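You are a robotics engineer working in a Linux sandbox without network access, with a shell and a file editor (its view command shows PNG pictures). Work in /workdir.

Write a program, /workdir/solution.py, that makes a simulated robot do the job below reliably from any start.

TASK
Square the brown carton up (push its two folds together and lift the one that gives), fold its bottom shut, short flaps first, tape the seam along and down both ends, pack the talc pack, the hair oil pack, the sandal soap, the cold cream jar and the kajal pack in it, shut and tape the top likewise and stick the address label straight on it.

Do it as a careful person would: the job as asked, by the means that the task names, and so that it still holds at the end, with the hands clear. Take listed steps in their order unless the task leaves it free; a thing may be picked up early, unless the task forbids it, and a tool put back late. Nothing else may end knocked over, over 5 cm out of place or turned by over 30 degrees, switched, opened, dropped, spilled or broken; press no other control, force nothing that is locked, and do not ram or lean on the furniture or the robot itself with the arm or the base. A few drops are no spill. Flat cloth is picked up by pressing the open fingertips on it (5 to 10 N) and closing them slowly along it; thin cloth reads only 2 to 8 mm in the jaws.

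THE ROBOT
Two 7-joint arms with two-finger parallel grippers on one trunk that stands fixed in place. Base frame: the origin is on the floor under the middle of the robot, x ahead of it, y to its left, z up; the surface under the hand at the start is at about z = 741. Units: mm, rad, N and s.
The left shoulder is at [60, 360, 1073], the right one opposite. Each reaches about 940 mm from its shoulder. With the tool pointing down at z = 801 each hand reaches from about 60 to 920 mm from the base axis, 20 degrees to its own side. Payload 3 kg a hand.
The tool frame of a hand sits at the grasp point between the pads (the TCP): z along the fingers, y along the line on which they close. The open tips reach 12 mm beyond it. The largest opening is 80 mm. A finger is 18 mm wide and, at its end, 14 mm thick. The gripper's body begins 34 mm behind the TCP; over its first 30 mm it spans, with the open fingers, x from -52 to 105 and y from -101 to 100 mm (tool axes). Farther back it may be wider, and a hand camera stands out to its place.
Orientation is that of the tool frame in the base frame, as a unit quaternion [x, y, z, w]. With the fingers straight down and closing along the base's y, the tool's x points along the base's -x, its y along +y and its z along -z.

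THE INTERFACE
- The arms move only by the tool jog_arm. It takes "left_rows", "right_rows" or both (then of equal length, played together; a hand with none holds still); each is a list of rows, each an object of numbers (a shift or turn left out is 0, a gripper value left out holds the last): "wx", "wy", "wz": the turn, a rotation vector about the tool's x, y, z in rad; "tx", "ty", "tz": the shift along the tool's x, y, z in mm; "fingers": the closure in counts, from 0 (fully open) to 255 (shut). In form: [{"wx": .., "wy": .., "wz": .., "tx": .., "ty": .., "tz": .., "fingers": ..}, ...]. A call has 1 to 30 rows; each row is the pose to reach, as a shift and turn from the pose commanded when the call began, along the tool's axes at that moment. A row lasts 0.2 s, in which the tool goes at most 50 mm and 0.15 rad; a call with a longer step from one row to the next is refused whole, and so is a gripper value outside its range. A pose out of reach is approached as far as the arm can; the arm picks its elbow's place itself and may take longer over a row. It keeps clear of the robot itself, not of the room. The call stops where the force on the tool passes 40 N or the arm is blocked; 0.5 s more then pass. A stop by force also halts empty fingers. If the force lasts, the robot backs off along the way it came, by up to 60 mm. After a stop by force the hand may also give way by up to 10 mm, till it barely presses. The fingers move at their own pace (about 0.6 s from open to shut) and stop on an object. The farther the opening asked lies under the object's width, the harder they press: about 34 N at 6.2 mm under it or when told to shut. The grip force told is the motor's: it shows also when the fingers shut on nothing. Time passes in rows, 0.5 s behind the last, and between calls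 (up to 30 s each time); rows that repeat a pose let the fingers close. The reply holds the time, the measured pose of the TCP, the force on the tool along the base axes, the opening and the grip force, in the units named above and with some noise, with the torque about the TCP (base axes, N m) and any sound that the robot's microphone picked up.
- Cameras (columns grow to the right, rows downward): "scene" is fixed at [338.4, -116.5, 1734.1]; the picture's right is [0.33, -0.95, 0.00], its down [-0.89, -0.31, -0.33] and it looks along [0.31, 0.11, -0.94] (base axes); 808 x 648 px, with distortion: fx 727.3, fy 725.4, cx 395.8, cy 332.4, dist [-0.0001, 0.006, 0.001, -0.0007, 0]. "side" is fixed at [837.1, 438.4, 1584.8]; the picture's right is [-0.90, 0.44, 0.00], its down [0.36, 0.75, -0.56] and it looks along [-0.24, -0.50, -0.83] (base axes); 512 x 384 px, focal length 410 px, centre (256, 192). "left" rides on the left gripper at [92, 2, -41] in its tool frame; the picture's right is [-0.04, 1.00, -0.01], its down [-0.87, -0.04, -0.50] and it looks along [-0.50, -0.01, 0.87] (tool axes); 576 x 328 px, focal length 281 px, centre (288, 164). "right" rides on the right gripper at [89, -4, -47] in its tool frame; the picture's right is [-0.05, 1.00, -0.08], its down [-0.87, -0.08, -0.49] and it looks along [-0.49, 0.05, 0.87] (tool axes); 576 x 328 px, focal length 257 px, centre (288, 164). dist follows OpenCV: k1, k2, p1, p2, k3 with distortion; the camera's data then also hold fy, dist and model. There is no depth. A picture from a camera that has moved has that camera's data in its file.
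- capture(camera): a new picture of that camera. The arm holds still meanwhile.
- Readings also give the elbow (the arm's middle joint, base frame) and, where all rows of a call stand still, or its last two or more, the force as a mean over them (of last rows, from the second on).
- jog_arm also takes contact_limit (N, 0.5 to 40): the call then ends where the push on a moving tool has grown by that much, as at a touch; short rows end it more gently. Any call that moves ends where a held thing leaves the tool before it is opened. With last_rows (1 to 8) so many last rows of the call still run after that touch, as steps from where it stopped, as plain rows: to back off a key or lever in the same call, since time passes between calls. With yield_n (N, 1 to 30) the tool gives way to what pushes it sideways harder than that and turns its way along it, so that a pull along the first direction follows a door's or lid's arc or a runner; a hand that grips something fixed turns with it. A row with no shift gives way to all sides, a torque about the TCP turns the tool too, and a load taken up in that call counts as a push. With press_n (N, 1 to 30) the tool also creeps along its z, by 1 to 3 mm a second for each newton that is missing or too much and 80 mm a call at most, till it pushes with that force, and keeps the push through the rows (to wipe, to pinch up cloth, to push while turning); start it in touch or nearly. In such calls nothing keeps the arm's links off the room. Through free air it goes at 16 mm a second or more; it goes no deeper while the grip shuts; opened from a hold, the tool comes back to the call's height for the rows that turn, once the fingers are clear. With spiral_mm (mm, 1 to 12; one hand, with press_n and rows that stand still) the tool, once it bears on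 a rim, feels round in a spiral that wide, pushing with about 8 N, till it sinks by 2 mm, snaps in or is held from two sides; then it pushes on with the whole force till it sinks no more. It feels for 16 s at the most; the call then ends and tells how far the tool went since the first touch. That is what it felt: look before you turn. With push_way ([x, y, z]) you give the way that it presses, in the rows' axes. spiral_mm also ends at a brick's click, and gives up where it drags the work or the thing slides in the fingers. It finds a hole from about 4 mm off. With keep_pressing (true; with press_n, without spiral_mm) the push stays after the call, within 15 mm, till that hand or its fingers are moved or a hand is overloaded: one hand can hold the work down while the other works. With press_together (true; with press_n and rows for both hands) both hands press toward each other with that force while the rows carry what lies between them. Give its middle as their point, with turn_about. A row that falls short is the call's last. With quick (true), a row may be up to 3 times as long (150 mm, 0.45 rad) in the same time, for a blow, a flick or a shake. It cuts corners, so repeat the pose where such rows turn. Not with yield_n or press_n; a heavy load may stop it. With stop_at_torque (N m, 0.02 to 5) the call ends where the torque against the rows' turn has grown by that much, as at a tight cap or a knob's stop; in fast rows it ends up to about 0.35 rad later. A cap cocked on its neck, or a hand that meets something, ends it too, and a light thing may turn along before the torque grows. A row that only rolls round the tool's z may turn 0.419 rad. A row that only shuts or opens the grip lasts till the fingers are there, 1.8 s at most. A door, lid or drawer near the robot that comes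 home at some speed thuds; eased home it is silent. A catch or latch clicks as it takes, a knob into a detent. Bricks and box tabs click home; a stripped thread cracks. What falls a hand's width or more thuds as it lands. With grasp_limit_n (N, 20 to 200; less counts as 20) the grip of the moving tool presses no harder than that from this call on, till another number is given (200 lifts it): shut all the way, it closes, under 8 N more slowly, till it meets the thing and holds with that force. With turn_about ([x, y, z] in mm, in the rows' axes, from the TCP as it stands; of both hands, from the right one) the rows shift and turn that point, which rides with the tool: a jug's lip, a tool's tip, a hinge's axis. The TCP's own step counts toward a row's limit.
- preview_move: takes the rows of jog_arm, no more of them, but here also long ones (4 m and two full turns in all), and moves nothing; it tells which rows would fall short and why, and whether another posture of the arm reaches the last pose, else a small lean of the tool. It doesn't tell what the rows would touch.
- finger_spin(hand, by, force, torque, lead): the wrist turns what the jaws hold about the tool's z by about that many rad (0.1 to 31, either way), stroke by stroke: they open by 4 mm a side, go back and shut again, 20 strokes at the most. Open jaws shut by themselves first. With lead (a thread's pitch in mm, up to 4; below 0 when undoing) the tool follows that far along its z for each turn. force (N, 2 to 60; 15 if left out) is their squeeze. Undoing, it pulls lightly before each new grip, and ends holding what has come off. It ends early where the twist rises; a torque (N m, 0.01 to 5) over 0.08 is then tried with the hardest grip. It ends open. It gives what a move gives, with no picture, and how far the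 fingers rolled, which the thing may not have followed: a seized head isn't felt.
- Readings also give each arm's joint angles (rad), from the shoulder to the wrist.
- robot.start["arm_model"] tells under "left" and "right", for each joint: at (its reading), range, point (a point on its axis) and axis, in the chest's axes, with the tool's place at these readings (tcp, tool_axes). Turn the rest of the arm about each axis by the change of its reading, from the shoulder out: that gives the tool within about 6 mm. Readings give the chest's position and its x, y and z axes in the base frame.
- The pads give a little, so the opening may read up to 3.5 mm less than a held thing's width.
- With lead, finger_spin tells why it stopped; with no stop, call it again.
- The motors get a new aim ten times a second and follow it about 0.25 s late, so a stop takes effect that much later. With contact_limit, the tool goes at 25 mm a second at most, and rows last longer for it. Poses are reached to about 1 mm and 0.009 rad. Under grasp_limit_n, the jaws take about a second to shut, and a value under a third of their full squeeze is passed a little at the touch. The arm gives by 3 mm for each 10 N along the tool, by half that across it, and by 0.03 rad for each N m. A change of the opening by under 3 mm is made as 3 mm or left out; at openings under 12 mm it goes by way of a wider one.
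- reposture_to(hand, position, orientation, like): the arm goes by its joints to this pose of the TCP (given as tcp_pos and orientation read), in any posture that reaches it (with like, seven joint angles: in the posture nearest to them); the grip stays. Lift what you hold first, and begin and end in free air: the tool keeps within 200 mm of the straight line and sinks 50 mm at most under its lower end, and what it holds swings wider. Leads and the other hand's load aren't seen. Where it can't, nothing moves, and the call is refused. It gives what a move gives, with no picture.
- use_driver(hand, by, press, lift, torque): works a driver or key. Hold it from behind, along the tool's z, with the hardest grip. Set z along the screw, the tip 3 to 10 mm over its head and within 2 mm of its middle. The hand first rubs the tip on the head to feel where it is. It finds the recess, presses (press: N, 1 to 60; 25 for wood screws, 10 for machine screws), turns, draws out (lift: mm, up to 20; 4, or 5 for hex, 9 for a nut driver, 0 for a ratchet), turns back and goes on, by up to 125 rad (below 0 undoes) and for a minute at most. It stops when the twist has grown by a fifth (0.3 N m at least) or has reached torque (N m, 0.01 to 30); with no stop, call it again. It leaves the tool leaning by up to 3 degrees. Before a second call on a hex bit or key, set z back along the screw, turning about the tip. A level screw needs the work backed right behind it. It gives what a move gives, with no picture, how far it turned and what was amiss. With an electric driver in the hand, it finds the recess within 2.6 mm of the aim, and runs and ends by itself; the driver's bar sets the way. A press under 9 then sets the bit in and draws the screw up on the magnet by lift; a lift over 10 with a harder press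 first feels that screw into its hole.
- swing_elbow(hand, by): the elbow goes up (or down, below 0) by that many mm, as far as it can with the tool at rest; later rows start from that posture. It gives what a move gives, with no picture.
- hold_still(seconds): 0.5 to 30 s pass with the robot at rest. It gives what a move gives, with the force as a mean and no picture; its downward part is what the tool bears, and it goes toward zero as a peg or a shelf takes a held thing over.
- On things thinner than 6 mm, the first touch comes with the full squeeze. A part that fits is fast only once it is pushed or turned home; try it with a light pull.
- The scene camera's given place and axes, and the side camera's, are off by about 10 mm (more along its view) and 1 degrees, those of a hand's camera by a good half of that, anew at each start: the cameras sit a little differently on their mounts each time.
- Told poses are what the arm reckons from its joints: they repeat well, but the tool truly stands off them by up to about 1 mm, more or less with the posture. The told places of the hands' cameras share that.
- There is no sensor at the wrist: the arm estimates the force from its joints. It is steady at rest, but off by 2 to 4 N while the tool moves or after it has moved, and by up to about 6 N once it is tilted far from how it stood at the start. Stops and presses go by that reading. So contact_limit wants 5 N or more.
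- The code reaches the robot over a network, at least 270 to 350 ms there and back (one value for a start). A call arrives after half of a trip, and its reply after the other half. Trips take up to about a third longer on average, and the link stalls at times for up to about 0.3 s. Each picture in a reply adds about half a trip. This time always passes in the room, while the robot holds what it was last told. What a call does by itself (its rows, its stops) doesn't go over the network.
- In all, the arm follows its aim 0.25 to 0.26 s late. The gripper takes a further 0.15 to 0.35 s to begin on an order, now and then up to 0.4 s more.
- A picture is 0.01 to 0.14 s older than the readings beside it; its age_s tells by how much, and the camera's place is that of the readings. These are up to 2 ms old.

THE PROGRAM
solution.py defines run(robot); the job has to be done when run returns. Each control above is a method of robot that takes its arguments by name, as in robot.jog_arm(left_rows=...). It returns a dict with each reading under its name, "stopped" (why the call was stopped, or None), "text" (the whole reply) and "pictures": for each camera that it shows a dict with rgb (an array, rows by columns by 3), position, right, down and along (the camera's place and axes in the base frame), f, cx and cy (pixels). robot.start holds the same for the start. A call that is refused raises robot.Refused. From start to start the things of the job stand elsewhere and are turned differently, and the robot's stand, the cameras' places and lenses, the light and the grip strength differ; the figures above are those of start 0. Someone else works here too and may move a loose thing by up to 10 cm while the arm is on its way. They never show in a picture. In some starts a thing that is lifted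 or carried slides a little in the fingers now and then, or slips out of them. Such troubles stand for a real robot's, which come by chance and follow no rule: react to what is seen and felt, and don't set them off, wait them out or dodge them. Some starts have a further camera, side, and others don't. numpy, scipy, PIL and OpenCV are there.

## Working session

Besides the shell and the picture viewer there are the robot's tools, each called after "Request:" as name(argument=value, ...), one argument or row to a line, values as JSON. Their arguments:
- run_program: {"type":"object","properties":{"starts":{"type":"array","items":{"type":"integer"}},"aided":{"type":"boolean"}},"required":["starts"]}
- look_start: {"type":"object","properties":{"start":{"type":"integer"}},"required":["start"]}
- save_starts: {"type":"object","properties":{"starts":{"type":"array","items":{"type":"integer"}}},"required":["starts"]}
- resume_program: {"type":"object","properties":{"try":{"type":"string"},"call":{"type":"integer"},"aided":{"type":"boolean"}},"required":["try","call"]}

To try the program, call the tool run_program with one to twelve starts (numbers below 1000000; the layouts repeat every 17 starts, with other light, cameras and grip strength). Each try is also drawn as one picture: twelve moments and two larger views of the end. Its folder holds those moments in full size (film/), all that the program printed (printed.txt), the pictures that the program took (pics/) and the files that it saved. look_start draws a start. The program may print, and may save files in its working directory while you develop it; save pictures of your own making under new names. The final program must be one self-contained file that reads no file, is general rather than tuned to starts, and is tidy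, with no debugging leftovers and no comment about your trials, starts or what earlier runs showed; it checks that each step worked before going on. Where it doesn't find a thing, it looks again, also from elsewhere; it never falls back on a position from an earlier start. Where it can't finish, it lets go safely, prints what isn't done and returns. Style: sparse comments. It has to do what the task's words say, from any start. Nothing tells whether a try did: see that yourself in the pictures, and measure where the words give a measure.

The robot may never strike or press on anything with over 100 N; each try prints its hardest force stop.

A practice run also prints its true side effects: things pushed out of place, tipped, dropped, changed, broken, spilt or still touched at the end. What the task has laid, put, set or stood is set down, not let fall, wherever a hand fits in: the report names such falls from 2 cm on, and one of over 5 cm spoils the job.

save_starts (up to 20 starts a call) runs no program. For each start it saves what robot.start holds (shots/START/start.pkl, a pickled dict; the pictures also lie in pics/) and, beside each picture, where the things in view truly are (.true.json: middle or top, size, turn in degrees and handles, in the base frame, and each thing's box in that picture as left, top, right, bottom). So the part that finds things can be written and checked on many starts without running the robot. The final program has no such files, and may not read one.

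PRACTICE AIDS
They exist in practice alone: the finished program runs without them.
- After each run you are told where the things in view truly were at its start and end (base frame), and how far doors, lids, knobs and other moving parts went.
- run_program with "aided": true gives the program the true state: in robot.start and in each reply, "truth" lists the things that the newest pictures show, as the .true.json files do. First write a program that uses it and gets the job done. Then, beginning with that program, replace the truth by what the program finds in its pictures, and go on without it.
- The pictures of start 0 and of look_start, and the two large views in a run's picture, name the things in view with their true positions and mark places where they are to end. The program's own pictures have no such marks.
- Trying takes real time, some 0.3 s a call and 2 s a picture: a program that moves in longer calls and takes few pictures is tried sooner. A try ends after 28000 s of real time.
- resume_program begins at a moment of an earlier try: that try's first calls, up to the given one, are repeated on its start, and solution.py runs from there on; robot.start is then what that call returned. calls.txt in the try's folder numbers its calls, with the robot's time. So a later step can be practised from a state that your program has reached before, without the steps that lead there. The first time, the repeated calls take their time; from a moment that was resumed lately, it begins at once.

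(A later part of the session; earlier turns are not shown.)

```bash
cd /workdir && ls src runs && cat dev.py && cat solution.py
```

```text
runs:
002_start13
003_start13
004_start13
005_start13
006_start13
007_start13
008_start13
009_start13
010_start13
011_start13
012_start13
013_start13
014_start14
015_start14
016_start14
017_start14
018_start13
019_start13
020_start13
021_start13
022_start13
023_start13
024_start13
025_start13
026_start13
027_start13
028_start13
029_start13
030_start13
031_start13
032_start13
033_start13
034_start13
035_start13
036_start13
037_start13
038_start13
039_start13
041_start13
042_start13
043_start13

src:
a_base.py
a_kin.py
b_arms.py
c_cam.py
e_carton.py
f_tape.py
import glob, time, pickle, os, json
for _f in sorted(glob.glob('/workdir/src/*.py')):
    exec(compile(open(_f).read(), _f, 'exec'))
np.set_printoptions(precision=1, suppress=True, linewidth=200)
STD = ('stops so far','taken','time_s','left_','right_','chest','left joints','right joints')
def extra(r):
    return ' | '.join(l for l in r['text'].split('\n') if not l.startswith(STD)).replace('the force on the tool changed by as much as was asked; the commanded pose now lies on the row\'s line, as far along as the tool got','touch')
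class Log:
    """Prints a line for each call."""
    def __init__(s, robot, quiet=False):
        s.r = robot; s.start = robot.start;
        if 'arm_model' not in s.start: s.start = {**s.start, 'arm_model': pickle.load(open('/workdir/shots/0/start.pkl','rb'))['arm_model']}
        if 'left_tcp_pos' not in s.start: s.start = {**s.start, **robot.hold_still(seconds=0.5)}
        s.Refused = robot.Refused; s.n = 0; s.T = {}; s.quiet = quiet
        s.note(robot.start)
    def note(s, r):
        s.seen = [t['name'] for t in r.get('truth') or []]
        for t in r.get('truth') or []: s.T[t['name']] = t
    def __getattr__(s, name):
        f = getattr(s.r, name)
        def g(**k):
            r = f(**k); s.n += 1; s.note(r)
            hs = [h for h in HANDS if h+'_rows' in k or k.get('hand') == h] or ([] if name == 'capture' else HANDS)
            if s.quiet==2 or s.quiet and not extra(r): return r
            if name == 'preview_move': print(f'  [{s.n}] preview', r['text']); return r
            print(f"  [{s.n}] {r.get('time_s')} {name} {k.get('camera','')}", *[f"{h[0].upper()} {np.array(r[h+'_tcp_pos'])} F{np.array(r[h+'_force'])} w{r[h+'_grip_width']}" for h in hs], 'STOP' if r['stopped'] else '', extra(r), flush=True)
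            return r
        return g
    def wall(s):
        for n in s.seen:
            if n.endswith('wall'): return 180-s.T[n]['now'] if 'back' in n else s.T[n]['now']
    def carton(s, *more):
        o = []
        for n in s.seen:
            t = s.T[n]
            if 'now' in t: o.append(f"{''.join(w[0] for w in n.split()[2:])}={t['now']:.0f}")
            elif n in ('brown carton',) or 'tape' in n or n in more: o.append(f"[{n} {t.get('centre', t.get('top'))} yaw {t.get('yaw')} tilt {t.get('tilt')} {t.get('handles','')}]")
        print('   truth:', *o)
def load(png):
    d = json.load(open(png[:-4]+'.json')); d['rgb'] = cv2.imread(png)[..., ::-1]
    return View(d, png[:-4].split('_')[-1])
def save(name, rgb): cv2.imwrite(name, np.ascontiguousarray(rgb[..., ::-1]))
def planimg(v, F, x0, x1, y0, y1, s=3, g=20):
    """x to the right, y up"""
    im = np.ascontiguousarray(v.plan(F, np.arange(x0, x1, 1/s), np.arange(y1, y0, -1/s))[0].transpose(1,0,2))
    for x in range(int(np.ceil(x0/g))*g, int(x1), g):
        cv2.putText(im, str(x), (int((x-x0)*s)-8, 10), 0, 0.33, (255,255,0), 1)
        for y in range(int(np.ceil(y0/g))*g, int(y1), g):
            cv2.circle(im, (int((x-x0)*s), int((y1-y)*s)), 1, (0,255,255), -1)
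    for y in range(int(np.ceil(y0/g))*g, int(y1), g): cv2.putText(im, str(y), (0, int((y1-y)*s)+4), 0, 0.33, (255,255,0), 1)
    return im
def mount(robot, A, h):
    return inv(pose(robot.start[h+'_tcp_pos'], Rotation.from_quat(robot.start[h+'_orientation']).as_matrix())) @ View(robot.start['pictures'][h]).T
def campose(Tc, at, d, up, dist):
    z = unit(d); dn = -unit(np.array(up)-z*(z@np.array(up)))
    return pose(np.array(at) - z*dist, np.column_stack([np.cross(dn,z),dn,z])) @ inv(Tc)

class Fake:
    def __init__(s,i): s.start=pickle.load(open(f'/workdir/shots/{i}/start.pkl','rb'))
def truth0(i):
    T={}
    for f in glob.glob(f'/workdir/shots/{i}/pics/*.true.json'):
        for t in json.load(open(f))['things']: T[t['name']]=t
    return T
def postures(C, poses, n=60, seed=0):
    rng=np.random.default_rng(seed); out=[]
    for _ in range(n):
        q=rng.uniform(C.low*.7,C.high*.7); q[0]*=.6; q[2]*=.7
        q,m=C.solve(poses[0],q,60)
        if m>1: continue
        for k in range(8): q,m=C.solve(poses[0],q)
        qe,room=C.follow(q,poses)
        out.append((room,q,qe,C.forward(q)[1][3],C.forward(qe)[1][3]))
    return sorted(out,key=lambda o:-o[0])
def repo(A,h,poses):
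    o=[o for o in postures(A.chain[h],poses,40) if min(o[3][2],o[4][2])>1090]
    q0=A.joints(h)
    o.sort(key=lambda o:-min(o[0],.4)+.03*np.abs(o[1]-q0).sum())
    T=poses[0]
    r=A.call('reposture_to',hand=h,position=T[:3,3].tolist(),orientation=Rotation.from_matrix(T[:3,:3]).as_quat().tolist(),like=o[0][1].tolist())
    A.cmd[h]=T
    print('   posture',round(o[0][0],2),o[0][1],'got',A.joints(h))
def repo(A,h,poses,zmin=1090,n=40):
    C=A.chain[h]
    o=[o for o in postures(C,poses,n) if min(o[3][2],o[4][2])>zmin]
    q0=A.joints(h)
    o.sort(key=lambda o:-min(o[0],.4)+.03*np.abs(o[1]-q0).sum())
    goto_q(A,h,o[0][1],poses[0])
    print('   posture',round(o[0][0],2),o[0][1],'got',A.joints(h))
def goto_q(A,h,q1,T1,depth=0):
    C=A.chain[h]
    try:
        A.call('reposture_to',hand=h,position=T1[:3,3].tolist(),orientation=Rotation.from_matrix(T1[:3,:3]).as_quat().tolist(),like=q1.tolist())
        A.cmd[h]=T1
    except A.robot.Refused as e:
        print('   refused',depth,e)
        if depth>2: raise
        qm=(A.joints(h)+q1)/2
        Tm=C.forward(qm)[0]; print('   mid was at',Tm[:3,3])
        Tm[:3,3]=(A.cmd[h][:3,3]+T1[:3,3])/2+(0,0,40)
        qm,miss=C.solve(Tm,qm,40)
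        goto_q(A,h,qm,C.forward(qm)[0],depth+1); goto_q(A,h,q1,T1,depth+1)
def true_box(robot):
    """Frame at the middle of the tube: x to the left wall, y front to back, z bottom to top; wall angle; flap angles."""
    T={n:robot.T[n] for n in robot.seen}; a=robot.wall()
    if a is None: a=getattr(robot,'_a',90) if '_a' in robot.__dict__ else 90
    robot.__dict__['_a']=a
    d=np.array([-np.cos(rad(a)),np.sin(rad(a)),0]); n=np.array([d[1],-d[0],0])
    C={'front':-75*d-2*EY,'back':75*d+2*EY,'left':110*EX+2*n,'right':-110*EX-2*n}
    N={'front':-EY,'back':EY,'left':n,'right':-n}
    P,Q,fl=[],[],{}
    for w,c in C.items():
        t=T.get('brown carton' if w=='front' else f'brown carton {w} wall')
        if t: P.append(c);Q.append(t['centre'])
        for e,s in (('top',1),('bottom',-1)):
            t=T.get(f'brown carton {w} {e} flap')
            if t:
                p=c+s*EZ*(48 if w in('front','back') else 44); P+=[p,p+38*(s*EZ*np.cos(rad(t['now']))-N[w]*np.sin(rad(t['now'])))]; Q+=[t['pivot'],t['centre']]; fl[w[0]+e[0]]=round(t['now'])
    if len(P)<3: return None,a,fl
    P,Q=np.array(P),np.array(Q); R=Rotation.align_vectors(Q-Q.mean(0),P-P.mean(0))[0].as_matrix()
    return pose(Q.mean(0)-R@P.mean(0),R),a,fl
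def say(robot,A,*w):
    B,a,fl=true_box(robot)
    print(*w,'L',A.force('left'),'R',A.force('right'),f'a={a:.0f}',*(() if B is None else (B[:3,3].round().astype(int),f'yaw{heading(B[:3,0]):.0f} xz{deg(np.arcsin(B[2,0])):.0f} zz{deg(np.arcsin(B[2,2])):.0f}')),' '.join(f'{k}{v}' for k,v in sorted(fl.items()) if v),flush=True)

class TrueEyes:
    """Stands in for the vision while the moves are worked out."""
    def __init__(s, arms): s.arms=arms; s.r=arms.robot; s.table=s.r.T['brown carton']['foot_top_z'][0] if 'brown carton' in s.r.T else None
    def flat(s):
        A=s.arms
        if A.cmd['right'][2,3]<900: A.go({'right':shifted(A.cmd['right'],(0,0,230))})
        A.call('capture',camera='right')
        if 'brown carton' not in s.r.seen: A.call('capture',camera='side')
        t=s.r.T['brown carton']; F=flat_pose(*t['centre'][:2],s.table,t['yaw']+90)@pose((0,-75,0)); print('flat',F[:2,3],round(heading(F[:,0]))); return F
    def gun(s,near):
        A=s.arms
        A.bring('right',[pose((660,-600,s.table+320),DOWN)] if near is None else [pose((min(near[0,3],700),near[1,3],s.table+320),DOWN)]); A.call('capture',camera='right')
        t=s.r.T['red tape gun']; print('gun',t['handles'][0],t['yaw']); return flat_pose(*t['handles'][0],t['yaw'])
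    def box(s,near,*w):
        s.arms.call('capture',camera='scene'); say(s.r,s.arms,*w,f'[{s.r.n}]'); B=true_box(s.r)[0]
        K=flat_pose(*B[:2,3],s.table,heading(near[:,0])+wrap(heading(B[:,0])-heading(near[:,1]),180)); o=inv(near)@K
        print('     off',o[:2,3],round(heading(o[:,0]),1)); return K
import sys; sys.path.insert(0,'/workdir')
from dev import *
def run(robot):
    robot = Log(robot, 2); A = Arms(robot)
    F=flat_pose(674.1,-329.4,733,7)
    left=lambda y,z,lean: F @ pose((0, y, z), rot(EX, -lean) @ aim(-EZ, EY)) @ pose((9, 0, -12))
    right=lambda y,z,lean: F @ pose((0, y, z), rot(EX, lean) @ DOWN) @ pose((0, 30, -12))
    for zl,zr in ((3.5,8),(3.5,6),(2,8),(5,8),(7,8),(3.5,10),(3.5,3),(9,6)):
        A.go({'left':left(190,zl,4),'right':right(-190,zr,14)},step=2)
        o=[]
        for d,up in ((2,0),(4,2),(6,3),(8,4),(10,4),(12,4)):
            if A.move({'left':left(185-d,zl,4),'right':right(-185+d,zr+up,14)},step=1.5): break
            o.append(f"{A.force('left')[1]:.0f}N:{robot.wall():.1f}")
            if robot.wall()>2.8: break
        print(zl,zr,*o)
        A.go({'left':left(183,zl,4),'right':right(-183,zr,14)},step=2)
        A.go({'left':left(190,zl,4),'right':right(-190,zr,14)},step=2)
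```

```bash
cd /workdir && cat src/a_base.py src/a_kin.py src/b_arms.py src/c_cam.py
```

```text
import re

import cv2
import numpy as np
from scipy import ndimage
from scipy.optimize import least_squares
from scipy.spatial.transform import Rotation

HANDS = ("left", "right")
EX, EY, EZ = np.eye(3)
rad, deg = np.radians, np.degrees
SIDES = tuple(zip(HANDS, (1, -1)))
TABLE = 741.0


class Failed(Exception):
    pass


# ---------------------------------------------------------------- geometry

def unit(v):
    v = np.asarray(v, float)
    return v / np.linalg.norm(v)


def sin(angle):
    return np.sin(rad(angle))


def cos(angle):
    return np.cos(rad(angle))


def wrap(angle, period=360.0):
    return (angle + period / 2) % period - period / 2


def heading(v):
    return deg(np.arctan2(v[1], v[0]))


def rot(axis, angle):
    return Rotation.from_rotvec(unit(axis) * rad(angle)).as_matrix()


def pose(p=(0, 0, 0), R=np.eye(3)):
    T = np.eye(4)
    T[:3, :3], T[:3, 3] = R, p
    return T


def inv(T):
    return pose(-T[:3, :3].T @ T[:3, 3], T[:3, :3].T)


def apply(T, points):
    return np.asarray(points, float) @ T[:3, :3].T + T[:3, 3]


def flat_pose(x, y, z, yaw):
    return pose((x, y, z), rot(EZ, yaw))


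def shifted(T, by):
    return pose(T[:3, 3] + np.asarray(by, float), T[:3, :3])


def turn_about(point, axis, angle):
    R = rot(axis, angle)
    return pose(np.asarray(point, float) - R @ point, R)


def aim(z, x):
    """Tool axes with the fingers along z and the camera's side toward x."""
    z = unit(z)
    y = unit(np.cross(z, x))
    return np.column_stack([np.cross(y, z), y, z])


def rotvec(R):
    return Rotation.from_matrix(R).as_rotvec()


def gap(A, B):
    return np.linalg.norm(A[:3, 3] - B[:3, 3]), np.linalg.norm(rotvec(A[:3, :3].T @ B[:3, :3]))


def blend(A, B, s):
    turn = Rotation.from_rotvec(rotvec(A[:3, :3].T @ B[:3, :3]) * s).as_matrix()
    return pose(A[:3, 3] * (1 - s) + B[:3, 3] * s, A[:3, :3] @ turn)


DOWN = aim(-EZ, -EX)


class Chain:
    """One arm's joints, to foresee what it can reach."""

    def __init__(self, model, chest):
        self.zero = np.array(model["at"])
        self.low, self.high = np.array(model["range"]).T
        self.points = apply(chest, model["point"])
        self.axes = np.array([chest[:3, :3] @ unit(a) for a in model["axis"]])
        self.skew = np.array([np.cross(np.eye(3), a) for a in self.axes])
        self.skew2 = self.skew @ self.skew
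        self.tool = chest @ pose(model["tcp"], Rotation.from_matrix(np.array(model["tool_axes"]).T).as_matrix())
        self.shoulder = self.points[0]
        self.low[3] = max(self.low[3], 0.55)

    def forward(self, q):
        d = (q - self.zero)[:, None, None]
        turns = np.eye(3) + np.sin(d) * self.skew + (1 - np.cos(d)) * self.skew2
        R, p = np.eye(3), np.zeros(3)
        points, axes = np.empty((7, 3)), np.empty((7, 3))
        for i in range(7):
            points[i], axes[i] = R @ self.points[i] + p, R @ self.axes[i]
            R = R @ turns[i]
            p = points[i] - R @ self.points[i]
        return pose(p, R) @ self.tool, points, axes

    def solve(self, goal, q, steps=25):
        """Joint angles near q for that pose, and by how many mm they miss it."""
        q = q.copy()
        for k in range(steps + 1):
            T, points, axes = self.forward(q)
            error = np.r_[(goal[:3, 3] - T[:3, 3]) / 300, cv2.Rodrigues(goal[:3, :3] @ T[:3, :3].T)[0][:, 0]]
            miss = 300 * np.linalg.norm(error)
            if k == steps or (miss < 0.5 and k >= 2):
                return q, miss
            J = np.vstack([np.cross(axes, T[:3, 3] - points).T / 300, axes.T])
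            ease = 0.3 * (np.maximum(self.low + 0.5 - q, 0) - np.maximum(q - self.high + 0.5, 0)) * (k < steps - 8)
            for _ in range(2):
                back = J.T @ np.linalg.inv(J @ J.T + 0.002 * np.eye(6))
                dq = back @ error + ease - back @ (J @ ease)
                ended = ((q <= self.low) & (dq < 0)) | ((q >= self.high) & (dq > 0))
                if not ended.any():
                    break
                J[:, ended] = 0
            q = np.clip(q + dq / max(1.0, np.abs(dq).max() / 0.3), self.low, self.high)

    def follow(self, q, poses):
        """The posture at the end of the way, and the least room on it; below 0 if the way fails."""
        room, here = 9.0, self.forward(q)[0]
        for goal in poses:
            d, a = gap(here, goal)
            n = int(max(d / 80, a / 0.3)) + 1
            for i in range(n):
                q, miss = self.solve(blend(here, goal, (i + 1) / n), q)
                if miss > 1.5:
                    return q, -miss
                elbow = self.forward(q)[1][3] - self.shoulder
                room = min(room, np.minimum(q - self.low, self.high - q).min(), (elbow[2] + 90) / 300)
            here = goal
        return q, room

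    def posture(self, poses, near):
        """A posture at the first pose, with the elbow up, from which the others are best followed; and its room."""
        toward = rad(heading(poses[0][:3, 3] - 200 * poses[0][:3, 2] - self.shoulder))
        side = np.sign(self.shoulder[1])
        seeds = [near] + [np.array([toward + side * swing, 0.5, -side * swing, 1.7, q5, 0.9, q7])
                          for swing in (0.0, 0.7) for q5 in (-1.3, 0.0, 1.3) for q7 in (-2.4, 0.8)]
        best = (-np.inf, near, -9.0)
        for seed in seeds:
            q, miss = self.solve(poses[0], seed, 50)
            if miss < 1.0:
                room = self.follow(q, poses)[1]
                score = min(room, 0.5) - 0.02 * np.abs(q - near).sum()
                if score > best[0]:
                    best = (score, q, room)
        return best[1:]


# ---------------------------------------------------------------- arms

class Arms:
    """Moves the tools through poses of the base frame and keeps track of what is commanded."""

    def __init__(self, robot):
        self.robot = robot
        self.last = robot.start
        self.cmd = {h: self.measured(h) for h in HANDS}
        chest = pose(self.last["chest position"], np.array(self.last["chest axes"]).T)
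        self.chain = {h: Chain(self.last["arm_model"][h], chest) for h in HANDS}
        self.high = TABLE + 310
        self.heard = []

    def measured(self, hand):
        return pose(self.last[hand + "_tcp_pos"], Rotation.from_quat(self.last[hand + "_orientation"]).as_matrix())

    def force(self, hand):
        return np.array(self.last[hand + "_force"], float)

    def width(self, hand):
        return self.last[hand + "_grip_width"]

    def joints(self, hand):
        return np.array(self.last[hand + "_joint angles"], float)

    def call(self, control, **args):
        reply = getattr(self.robot, control)(**args)
        self.last = {**self.last, **reply}
        for sounds in re.findall(r"heard: (.*)", reply["text"]):
            self.heard += re.findall(r"\w+", sounds)
        return reply

    def rows(self, hand, poses, openings):
        rows = []
        for T, opening in zip(poses, openings):
            D = inv(self.cmd[hand]) @ T
            row = dict(zip(("tx", "ty", "tz", "wx", "wy", "wz"), map(float, np.r_[D[:3, 3], rotvec(D[:3, :3])])))
            if opening is not None:
                row["fingers"] = int(round(255 * (1 - np.clip(opening, 0, 80) / 80)))
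            rows.append(row)
        return rows

    def move(self, ways, step=45.0, turn=0.14, opening=None, holding=False, **options):
        """ways: a pose or a list of poses for each hand, or a list of such with one pose each.
        opening: one for all, or one for each pose. Returns why the move was stopped, or None."""
        if isinstance(ways, list):
            ways = {h: [w[h] for w in ways] for h in ways[0]}
        ways = {h: [w] if isinstance(w, np.ndarray) else list(w) for h, w in ways.items()}
        legs = max(map(len, ways.values()))
        ways = {h: [self.cmd[h]] + w + w[-1:] * (legs - len(w)) for h, w in ways.items()}
        dense, openings = {h: [] for h in ways}, []
        for k in range(legs):
            spans = [gap(w[k], w[k + 1]) for w in ways.values()]
            n = max(1, int(np.ceil(max(max(d / step, a / turn) for d, a in spans) - 1e-6)))
            openings += [opening[k] if np.ndim(opening) else opening] * n
            for h, w in ways.items():
                dense[h] += [blend(w[k], w[k + 1], (i + 1) / n) for i in range(n)]
        k = 0
        while k < len(openings):
            part = {h: d[k:k + 30] for h, d in dense.items()}
            reply = self.call("jog_arm", **{h + "_rows": self.rows(h, d, openings[k:]) for h, d in part.items()}, **options)
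            why = reply["stopped"] or ("out of reach" if "out of reach" in reply["text"] else None)
            for h, d in part.items():
                self.cmd[h] = d[-1]
                if why or "press_n" in options:
                    self.resync(h)
            row = re.search(r"stopped in row (\d+)", reply["text"])
            if why and (holding or "left the tool" not in reply["text"]):
                return why
            k += int(row.group(1)) if row else 30
        return None

    def resync(self, hand):
        self.cmd[hand] = self.measured(hand)

    def grip(self, hands, opening, **options):
        hands = [hands] if isinstance(hands, str) else hands
        self.move({h: self.cmd[h] for h in hands}, opening=opening, **options)
        return self.width(hands[0])

    def go(self, ways, **options):
        why = self.move(ways, **options)
        if why:
            raise Failed("a move was stopped: " + why)

    def reposture(self, hand, goal, q, depth=0):
        try:
            reply = self.call("reposture_to", hand=hand, position=goal[:3, 3].tolist(), like=q.tolist(),
                              orientation=Rotation.from_matrix(goal[:3, :3]).as_quat().tolist())
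        except self.robot.Refused as refusal:
            if depth > 2:
                raise Failed(f"the {hand} arm finds no way: {refusal}")
            chain, half = self.chain[hand], (self.joints(hand) + q) / 2
            middle = pose((self.cmd[hand][:3, 3] + goal[:3, 3]) / 2 + 40 * EZ, chain.forward(half)[0][:3, :3])
            half = chain.solve(middle, half, 40)[0]
            self.reposture(hand, chain.forward(half)[0], half, depth + 1)
            return self.reposture(hand, goal, q, depth + 1)
        self.cmd[hand] = goal
        if reply["stopped"]:
            self.resync(hand)
            raise Failed("a move was stopped: " + reply["stopped"])

    def above(self, hand, T):
        inward = unit((self.chain[hand].shoulder - T[:3, 3]) * (1, 1, 0))
        rise = max(self.high - T[2, 3], 0.0)
        return shifted(T, rise * (EZ + 0.12 * inward))

    def bring(self, hand, way, opening=None, **options):
        """Takes the hand over everything to above the way's start, in a posture that can follow the way."""
        chain, goal = self.chain[hand], self.above(hand, way[0])
        if self.cmd[hand][2, 3] < self.high - 1:
            self.go({hand: self.above(hand, self.cmd[hand])}, **options)
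        room = chain.follow(self.joints(hand), [goal] + way)[1]
        q, best = chain.posture([goal] + way, self.joints(hand)) if room < 0.3 else (None, room)
        if max(room, best) < 0:
            raise Failed(f"the {hand} hand can't reach {way[0][:3, 3].round()}")
        if room < 0 or room < best - 0.1:
            self.reposture(hand, goal, q)
        self.go({hand: goal}, opening=opening, **options)

    def bring_both(self, ways, opening):
        for hand in HANDS:
            self.bring(hand, [w[hand] for w in ways], opening)
        self.go(ways[0], step=35)

    def rest(self, hand):
        side = 1 if hand == "left" else -1
        self.bring(hand, [pose((430, side * 520, self.high + 20), DOWN)])


# ---------------------------------------------------------------- cameras

class View:
    def __init__(self, picture, name=""):
        self.name = name
        self.rgb = np.ascontiguousarray(picture["rgb"], np.uint8)
        axes = np.column_stack([picture["right"], picture["down"], picture["along"]])
        self.T = pose(picture["position"], Rotation.from_matrix(axes).as_matrix())
        self.f = np.array([picture["f"], picture.get("fy") or picture["f"]], float)
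        self.c = np.array([picture["cx"], picture["cy"]], float) - 0.5
        dist = picture.get("dist")
        self.dist = np.zeros(5) if dist is None else np.r_[np.asarray(dist, float), np.zeros(5)][:5]
        self.size = self.rgb.shape[1::-1]

    def distort(self, xy):
        k1, k2, p1, p2, k3 = self.dist
        x, y = xy[..., 0], xy[..., 1]
        r2 = np.minimum(x * x + y * y, 3.0)
        k = 1 + r2 * (k1 + r2 * (k2 + r2 * k3))
        return np.stack([x * k + 2 * p1 * x * y + p2 * (r2 + 2 * x * x), y * k + p1 * (r2 + 2 * y * y) + 2 * p2 * x * y], -1)

    def project(self, points):
        q = apply(inv(self.T), points)
        xy = q[..., :2] / np.maximum(q[..., 2:], 1e-3)
        return np.clip((self.distort(xy) if self.dist.any() else xy) * self.f + self.c, -2e4, 2e4)

    def rays(self, pixels):
        seen = (np.asarray(pixels, float) - self.c) / self.f
        xy = seen
        for _ in range(6 if self.dist.any() else 0):
            xy = xy + seen - self.distort(xy)
        return np.concatenate([xy, np.ones_like(xy[..., :1])], -1) @ self.T[:3, :3].T

    def at_height(self, pixels, z):
        d = self.rays(pixels)
        return self.T[:3, 3] + d * (z - self.T[2, 3]) / d[..., 2:]

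    def inside(self, pixels, margin=0):
        return np.all((pixels >= margin) & (pixels <= np.array(self.size) - 1 - margin), -1)

    def plan(self, frame, xs, ys, image=None):
        """The picture as it falls on the xy plane of frame, indexed by x, then y."""
        grid = np.stack([*np.meshgrid(xs, ys, indexing="ij"), np.zeros((len(xs), len(ys)))], -1)
        pixels = self.project(apply(frame, grid)).astype(np.float32)
        return cv2.remap(self.rgb if image is None else image, pixels, None, cv2.INTER_LINEAR), self.inside(pixels)
```

```bash
cd /workdir && cat src/e_carton.py src/f_tape.py; cat runs/041_start13/solution.py
```

```text
# ---------------------------------------------------------------- the carton
# A carton's frame lies on the table under its middle, y along its length. Lying, its opening faces along x.

END, SIDE, FLAP = 114.0, 79.0, 76.0
UPRIGHT, INVERTED = 100.0, 174.0


def fences(K, half, z, tilt, roll=0.0, x=0.0):
    """Both hands with their open fingertips against two opposite walls; tilt is from level, for each or both."""
    return {h: K @ pose((x, 0, z), rot(EY, roll)) @ pose((0, s * half, 0), rot(EX, s * t) @ aim(-s * EY, EZ))
            @ pose((-7, 0, -12)) for (h, s), t in zip(SIDES, np.broadcast_to(tilt, 2))}


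def flap_axes(outward, angle):
    """Along a flap from its crease, and out of its outer face; 0 is upright, 90 shut."""
    return EZ * cos(angle) - outward * sin(angle), outward * cos(angle) + EZ * sin(angle)


def tip_reach(R, normal):
    return 9 * abs(normal @ R[:, 0]) + 7 * abs(normal @ R[:, 1])


class Carton:
    def __init__(self, arms, eyes):
        self.arms, self.eyes = arms, eyes
        self.K = None

    def drag(self, goal):
        arms = self.arms
        for attempt in range(7):
            F = self.eyes.flat()
            off = inv(goal) @ F
            if np.linalg.norm(off[:2, 3]) < 12 + 2 * attempt and abs(heading(off[:, 0])) < 4 + attempt:
                return F
            hold = pose((-20, 0, 25), DOWN)
            arms.bring("right", [F @ hold, goal @ hold], 80)
            arms.go({"right": shifted(F @ hold, 12 * EZ)}, step=30)
            arms.move({"right": shifted(F @ hold, -10 * EZ)}, step=3, contact_limit=5)
            arms.move({"right": goal @ inv(F) @ arms.cmd["right"]}, step=8, turn=0.03, press_n=7)
        raise Failed("the flat carton doesn't slide to where both hands reach it")

    def square(self, F, goal):
        """Pushes the folds together, lifts the right one and leans the walls past square, so that they stay up."""
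        arms = self.arms

        def left(F, y, z, lean):
            return F @ pose((0, y, z), rot(EX, -lean) @ aim(-EZ, EY)) @ pose((9, 0, -12))

        def right(F, y, z, lean):
            return F @ pose((0, y, z), rot(EX, lean) @ DOWN) @ pose((0, 30, -12))

        def rising(a):
            push = np.interp(a, (6, 9, 13, 20, 30, 40, 60), (11, 9, 7, 5, 4, 3, 0))
            s = np.interp(a, (25, 68), (0, 1))
            G = blend(F, goal, s)
            up = 150 - np.interp(a, (40, 80), (0, 23))
            return {"left": left(G, 185 - push + 3 * s, 2 + 6 * s, 4 + 22 * s),
                    "right": right(G, -35 - up * cos(a) - 4 * s + push, 5 + up * sin(a), np.interp(a, (10, 60), (14, 30)))}

        def leaning(a, up):
            return right(goal, -39 - 150 * cos(a), 150 * sin(a) - 22 + up, 30)

        ready = [{"left": left(F, 194, z + 2, 4), "right": right(F, -194, z + 10.2, 14)} for z in (20, 0)]
        arms.bring_both(ready + [rising(80)], 60)
        arms.go(ready[1], step=3)
        arms.go([rising(a) for a in (2, 3, 4, 6, 9, 13)], step=1.5)
        arms.go([rising(a) for a in range(20, 81, 5)], step=5)
        arms.go({"right": leaning(86, 6)}, step=4)
        if not arms.move({"right": leaning(86, -10)}, step=2, contact_limit=5):
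            raise Failed("the carton's walls didn't rise")
        up = arms.cmd["right"][2, 3] - leaning(86, 0)[2, 3] - 2
        arms.go({"right": leaning(86, up)})
        arms.go({"left": [left(goal, 200, 60, 26), left(goal, 380, 290, 26)]})
        arms.go({"right": [leaning(a, up) for a in (*range(90, 131, 5), *range(125, 84, -5))]}, step=8)
        arms.go({"right": [shifted(leaning(85, 8), -70 * goal[:3, 1]), shifted(leaning(85, 90), -120 * goal[:3, 1])]}, step=10)

    def stand(self, K, goal):
        """Rolls the lying carton onto its top flaps."""
        arms = self.arms
        lying = lambda half, z: fences(K, half, z, 12, -45, -4)
        standing = lambda half, z: fences(goal, half, z, 12, 45, 26)
        arms.bring_both([lying(END + 30, 200), lying(END, 105), standing(END, 128)], 64)
        arms.go(lying(END + 25, 105), step=30)
        arms.go(lying(END - 4, 105), step=4)
        arms.go(lying(END - 4, 180), step=10)
        arms.go([fences(blend(K, goal, s), END - 4, 180, 12, 90 * s - 45, 30 * s - 4) for s in np.linspace(0, 1, 19)], turn=0.03)
        arms.go([standing(END - 4, 140), standing(END - 4, 128)], step=6)
        arms.go([standing(END + 8, 128), standing(END + 40, 150)], step=6)
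        self.K = goal

    def shut(self, top, flared):
        """At each end one finger folds and holds the short flap while the other, closing, draws a long flap over it."""
        arms, K = self.arms, self.K @ pose((0, 0, top - 2))

        def hands(short, side, x, long=None, r=50, out=0, up=0):
            poses = {}
            for h, s in SIDES:
                roll, span = (20 if x > 38 else 30), 94
                for _ in range(4):
                    R = rot(EY, -side * roll) @ rot(EX, s * 22) @ aim(-s * EY, EZ)
                    along, face = flap_axes(s * EY, short)
                    tip = (side * x, s * (END - 2 + out), up - 4) + 26 * along \
                        + face * (2 + tip_reach(R, face) - np.clip(short / 5, 0, 4))
                    if long is not None:
                        along, face = flap_axes(side * EX, long)
                        v = (side * (SIDE - 2), tip[1], 0) + r * along + face * (2 + tip_reach(R, face)) - tip
                        roll, span = deg(np.arctan2(v[2], side * v[0])), min(94, np.linalg.norm(v))
                poses[h] = K @ pose(tip + R[:, 1] * np.sign(R[0, 1]) * side * span / 2, R) @ pose((0, 0, -12))
            return poses, span - 14

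        def through(steps, **options):
            arms.go([p for p, _ in steps], opening=[o for _, o in steps], **options)

        strokes = [(40, -36, 24, 44)] * flared + [(15, -3, 54, 50), (-10, 15, 99, 54)]
        first, start = strokes[0][0], -42 if flared else -7
        arms.bring_both([hands(start, -1, first, out=25)[0], hands(105, -1, 15, 54)[0], hands(105, 1, 15, 54)[0]], 80)
        through([hands(f, -1, first) for f in range(start, 106, 7)], step=6)
        for k, (side, (x, g0, g1, r)) in enumerate((side, stroke) for side in (-1, 1) for stroke in strokes):
            if k:
                through([hands(80, side, x + 22, out=45, up=10), hands(80, side, x + 22, up=10),
                         hands(80, side, x, g0, r, up=10), hands(105, side, x, g0, r)], step=8)
            back = g1 - 63 if g1 > 90 else g0
            through([hands(105, side, x + (g - g0) / 12, g, r) for g in range(g0, g1 + 1, 3)], step=2.5)
            through([hands(105, side, x + (g - g0) / 12, g, r) for g in range(g1, back, -6)], step=5)
            through([hands(80, side, x, back, r, up=8), hands(80, side, x, back, r, out=45, up=8)], step=10)
        straddle = lambda y, z: fences(K, y, z, 22)
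        arms.go([straddle(140, 105), straddle(68, 105)], opening=80, step=15)
        angles = (30, 45, 60, 75, 90)
        arms.go([straddle(68, 60 * cos(g) + 17) for g in angles], opening=[min(80, 158 - 120 * sin(g)) for g in angles], step=5)
        arms.go([straddle(68, 95), straddle(END + 30, 95)], step=12)

    def slide(self, goal, top, tilts):
        """Slides the carton between both hands; this also centres it along its length."""
        arms, K = self.arms, self.K
        arms.bring_both([fences(K, END + 22, top + 60, tilts), fences(goal, END + 20, top - 20, tilts)], 80)
        arms.go(fences(K, END + 22, top - 20, tilts), step=25)
        arms.go(fences(K, END - 3, top - 20, tilts), step=4)
        arms.go([fences(blend(K, goal, s), END - 3, top - 20, tilts) for s in np.linspace(0, 1, 16)], step=8)
        arms.go(fences(goal, END + 8, top - 20, tilts), step=3)
        arms.go(fences(goal, END + 20, top + 90, tilts), step=30)
        self.K = goal

    def turn_over(self):
        """Half a turn between both hands, on the long walls."""
        arms, K = self.arms, self.K @ flat_pose(0, 0, 0, -90)

        def hands(half, z, roll):
            tilt = cos(roll) * (18 if abs(roll) > 90 else 26)
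            edge = 7 * np.sign(tilt)
            return {h: K @ pose((0, 0, z), rot(EY, roll)) @ pose((0, s * half, edge), rot(EX, s * tilt) @ aim(-s * EY, EZ))
                    @ pose((-edge, 0, -12)) for h, s in SIDES}

        low, held = 108, SIDE - 5
        turning = [hands(held, 205, roll) for roll in range(-180, 1, 5)]
        arms.bring_both([hands(SIDE + 22, 200, -180)] + turning[::6] + [hands(SIDE + 22, INVERTED - low, 0)], 80)
        arms.go(hands(SIDE + 22, low, -180), step=25)
        arms.go(hands(held, low, -180), step=4)
        arms.go(turning, step=12, turn=0.045)
        arms.go(hands(held, INVERTED - low + 12, 0), step=12)
        arms.go(hands(held, INVERTED - low, 0), step=3)
        arms.go(hands(SIDE + 8, INVERTED - low, 0), step=3)
        arms.go(hands(SIDE + 40, 220, 0), step=30)

    def spread(self, K, half, goal):
        """Hooks two opposite flaps from inside, takes the carton to goal by them and bends them outward."""
        arms = self.arms

        def hands(K, angle, up=0):
            poses = {}
            for (h, s), tilt in zip(SIDES, (62, 82)):
                R = rot(EX, s * tilt) @ aim(-s * EY, EZ)
                along, face = flap_axes(s * EY, angle)
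                behind = 20 * max(sin(90 - tilt + angle), 0)
                tip = (0, s * (half - 2), UPRIGHT - 4 + up) + 56 * along - face * (2 + tip_reach(R, face) + behind)
                poses[h] = K @ pose(tip, R) @ pose((0, 0, -12))
            return poses

        arms.bring_both([hands(K, 8, 60), hands(K, -20), hands(goal, -62)], 80)
        arms.go(hands(K, 8), step=15)
        arms.go([hands(blend(K, goal, s), -22) for s in np.linspace(0, 1, 20)], step=8)
        arms.go([hands(goal, -f) for f in (*range(26, 63, 6), *range(56, 15, -8))], step=6)
        arms.go(hands(goal, -16, 80), step=20)


# ---------------------------------------------------------------- the tape gun
# Its frame lies in the middle of the handle, x toward the head, z up as it lies.

HANDLE_Z = 29.0
ROLLER = pose((234, -32, 0))
TAPING_GRIP = pose((-5, 0, 4), rot(EY, -40) @ aim(-EZ, EX))


class Gun:
    def __init__(self, arms, eyes):
        self.arms, self.eyes = arms, eyes
        self.G = self.home = None

    def take(self, grip, then):
        arms = self.arms
        self.G = G = self.eyes.gun(self.G)
        arms.bring("right", [G @ grip] + then, 50)
        arms.go({"right": shifted(G @ grip, 45 * EZ)})
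        arms.go({"right": G @ grip}, step=5, contact_limit=12)
        if not 17 < arms.grip("right", 0, grasp_limit_n=200) < 27:
            raise Failed("the tape gun's handle isn't in the jaws")

    def lay(self, grip, goal):
        arms = self.arms
        arms.go({"right": shifted(goal @ grip, 22 * EZ)}, step=22, turn=0.08)
        arms.move({"right": goal @ grip}, step=4, contact_limit=9)
        arms.grip("right", 55)
        arms.go({"right": shifted(goal @ grip, 70 * EZ)}, step=25)
        self.G = goal

    def shift(self, goal):
        grip = pose((45, 0, -3), rot(EX, -8) @ aim(-EZ, -EX))
        self.take(grip, [goal @ grip])
        self.arms.go({"right": shifted(self.G @ grip, 22 * EZ)}, step=10)
        self.lay(grip, goal)

    def tape(self, K):
        """One strip: up the right end, along the seam and down the left end. K lies on the carton's top."""
        arms, park = self.arms, self.G

        def roller(y, z, angle):
            x = -cos(angle) * EY - sin(angle) * EZ
            return K @ pose((0, y, z), np.column_stack([x, np.cross(-EX, x), -EX])) @ inv(ROLLER) @ TAPING_GRIP

        def straddle(z):
            return K @ pose((0, 70, z), rot(EX, 35) @ aim(-EY, EZ)) @ pose((9, 0, -12))

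        def anchor(z):
            return K @ pose((62, 55, z), rot(EZ, -40) @ rot(EX, 38) @ aim(-EY, EX)) @ pose((0, 0, -12))

        rips = 0

        def roll(*places):
            nonlocal rips
            arms.heard = []
            arms.go({"right": [roller(*p) for p in places]}, step=6, turn=0.06)
            rips += arms.heard.count("rip")

        def stick(place, stations, depth, deepest, more):
            """Rolls from station to station, pressing deeper wherever no tape is heard to come off."""
            for station in stations:
                before = rips
                roll(place(station, depth))
                while rips == before and depth < deepest:
                    depth += more
                    roll(place(station, depth))
                print("   tape", round(station), depth, rips, arms.force("right").round(), (inv(K) @ arms.measured("right") @ inv(TAPING_GRIP) @ ROLLER)[:3, 3])
            return depth

        stroke = [roller(-150, -50, 130), roller(-END, 12, 105), roller(END, 12, 55), roller(126, -50, 28)]
        self.take(TAPING_GRIP, [])
        arms.bring("left", [straddle(0), anchor(0)], 80)
        arms.go({"left": straddle(75)})
        arms.go({"left": straddle(-16)}, step=6)
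        arms.bring("right", [roller(-160, 60, 130)] + stroke, step=25, turn=0.08)
        arms.go({"right": stroke[0]}, step=20)
        depth = stick(lambda z, d: (-126 + d, z, 130), (-50, -29, -9), 2, 12, 1.5)
        roll((-126 + depth, -2, 125), (-123, 7, 118), (-120, 11, 113), (-END, 14, 110))
        top = lambda y, d: (y, 12 - d, np.interp(y, (-100, 0, 100), (102, 95, 60)))
        stations = np.linspace(-102, 102, 11)
        depth = stick(top, stations[:4], 0, 8, 0.8)
        arms.go({"left": [straddle(25), anchor(40)]}, opening=0, step=20)
        arms.go({"left": anchor(-3)}, step=5)
        print("   anchor", arms.force("left"))
        stick(top, stations[4:], depth, 8, 0.8)
        roll((END, 13, 50), (122, 10, 42), (126, 3, 35))
        depth = stick(lambda z, d: (126 - d, z, 28), (-10, -30, -50), 2, 12, 1.5)
        for angle in (45, 52, 58, 64):
            roll((126 - depth + max(angle - 52, 0) * 0.4, -58, angle)); print("   cut", angle, arms.heard, arms.force("right"))
        arms.go({"right": [roller(150, -50, 55), roller(170, 70, 60)]}, step=12); print("   away", arms.heard)
        arms.go({"right": roller(-160, 70, 120)}, step=25, turn=0.08); print("   away", arms.heard)
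        arms.go({"left": anchor(60)}, step=15)
        arms.bring("right", [park @ TAPING_GRIP], step=25, turn=0.08)
        self.lay(TAPING_GRIP, park)
import sys; sys.path.insert(0,'/workdir')
from dev import *
def run(robot):
    robot = Log(robot, 2); A = Arms(robot); E=TrueEyes(A); C=Carton(A,E); G=Gun(A,E)
    W=flat_pose(665,-290,E.table,8)
    try:
        A.rest('left')
        G.G=E.gun(None)
        G.shift(flat_pose(W[0,3]+50,W[1,3]-410,E.table+29,5))
        F=C.drag(W@pose((0,-40,0)))
        goal=W@pose((0,-120,0))
        print('dragged',robot.n)
        C.square(F,goal)
        K=E.box(goal@pose((0,105,0)),'squared')
        C.stand(K,W); C.K=E.box(W,'stands')
        C.shut(INVERTED,False); C.K=E.box(C.K,'shut')
        C.slide(W@flat_pose(0,0,0,26),INVERTED,55); E.box(C.K,'slid')
        G.tape(C.K@pose((0,0,INVERTED))); E.box(C.K,'taped')
    except Failed as e: print('FAILED',robot.n,e,extra(A.last))
```

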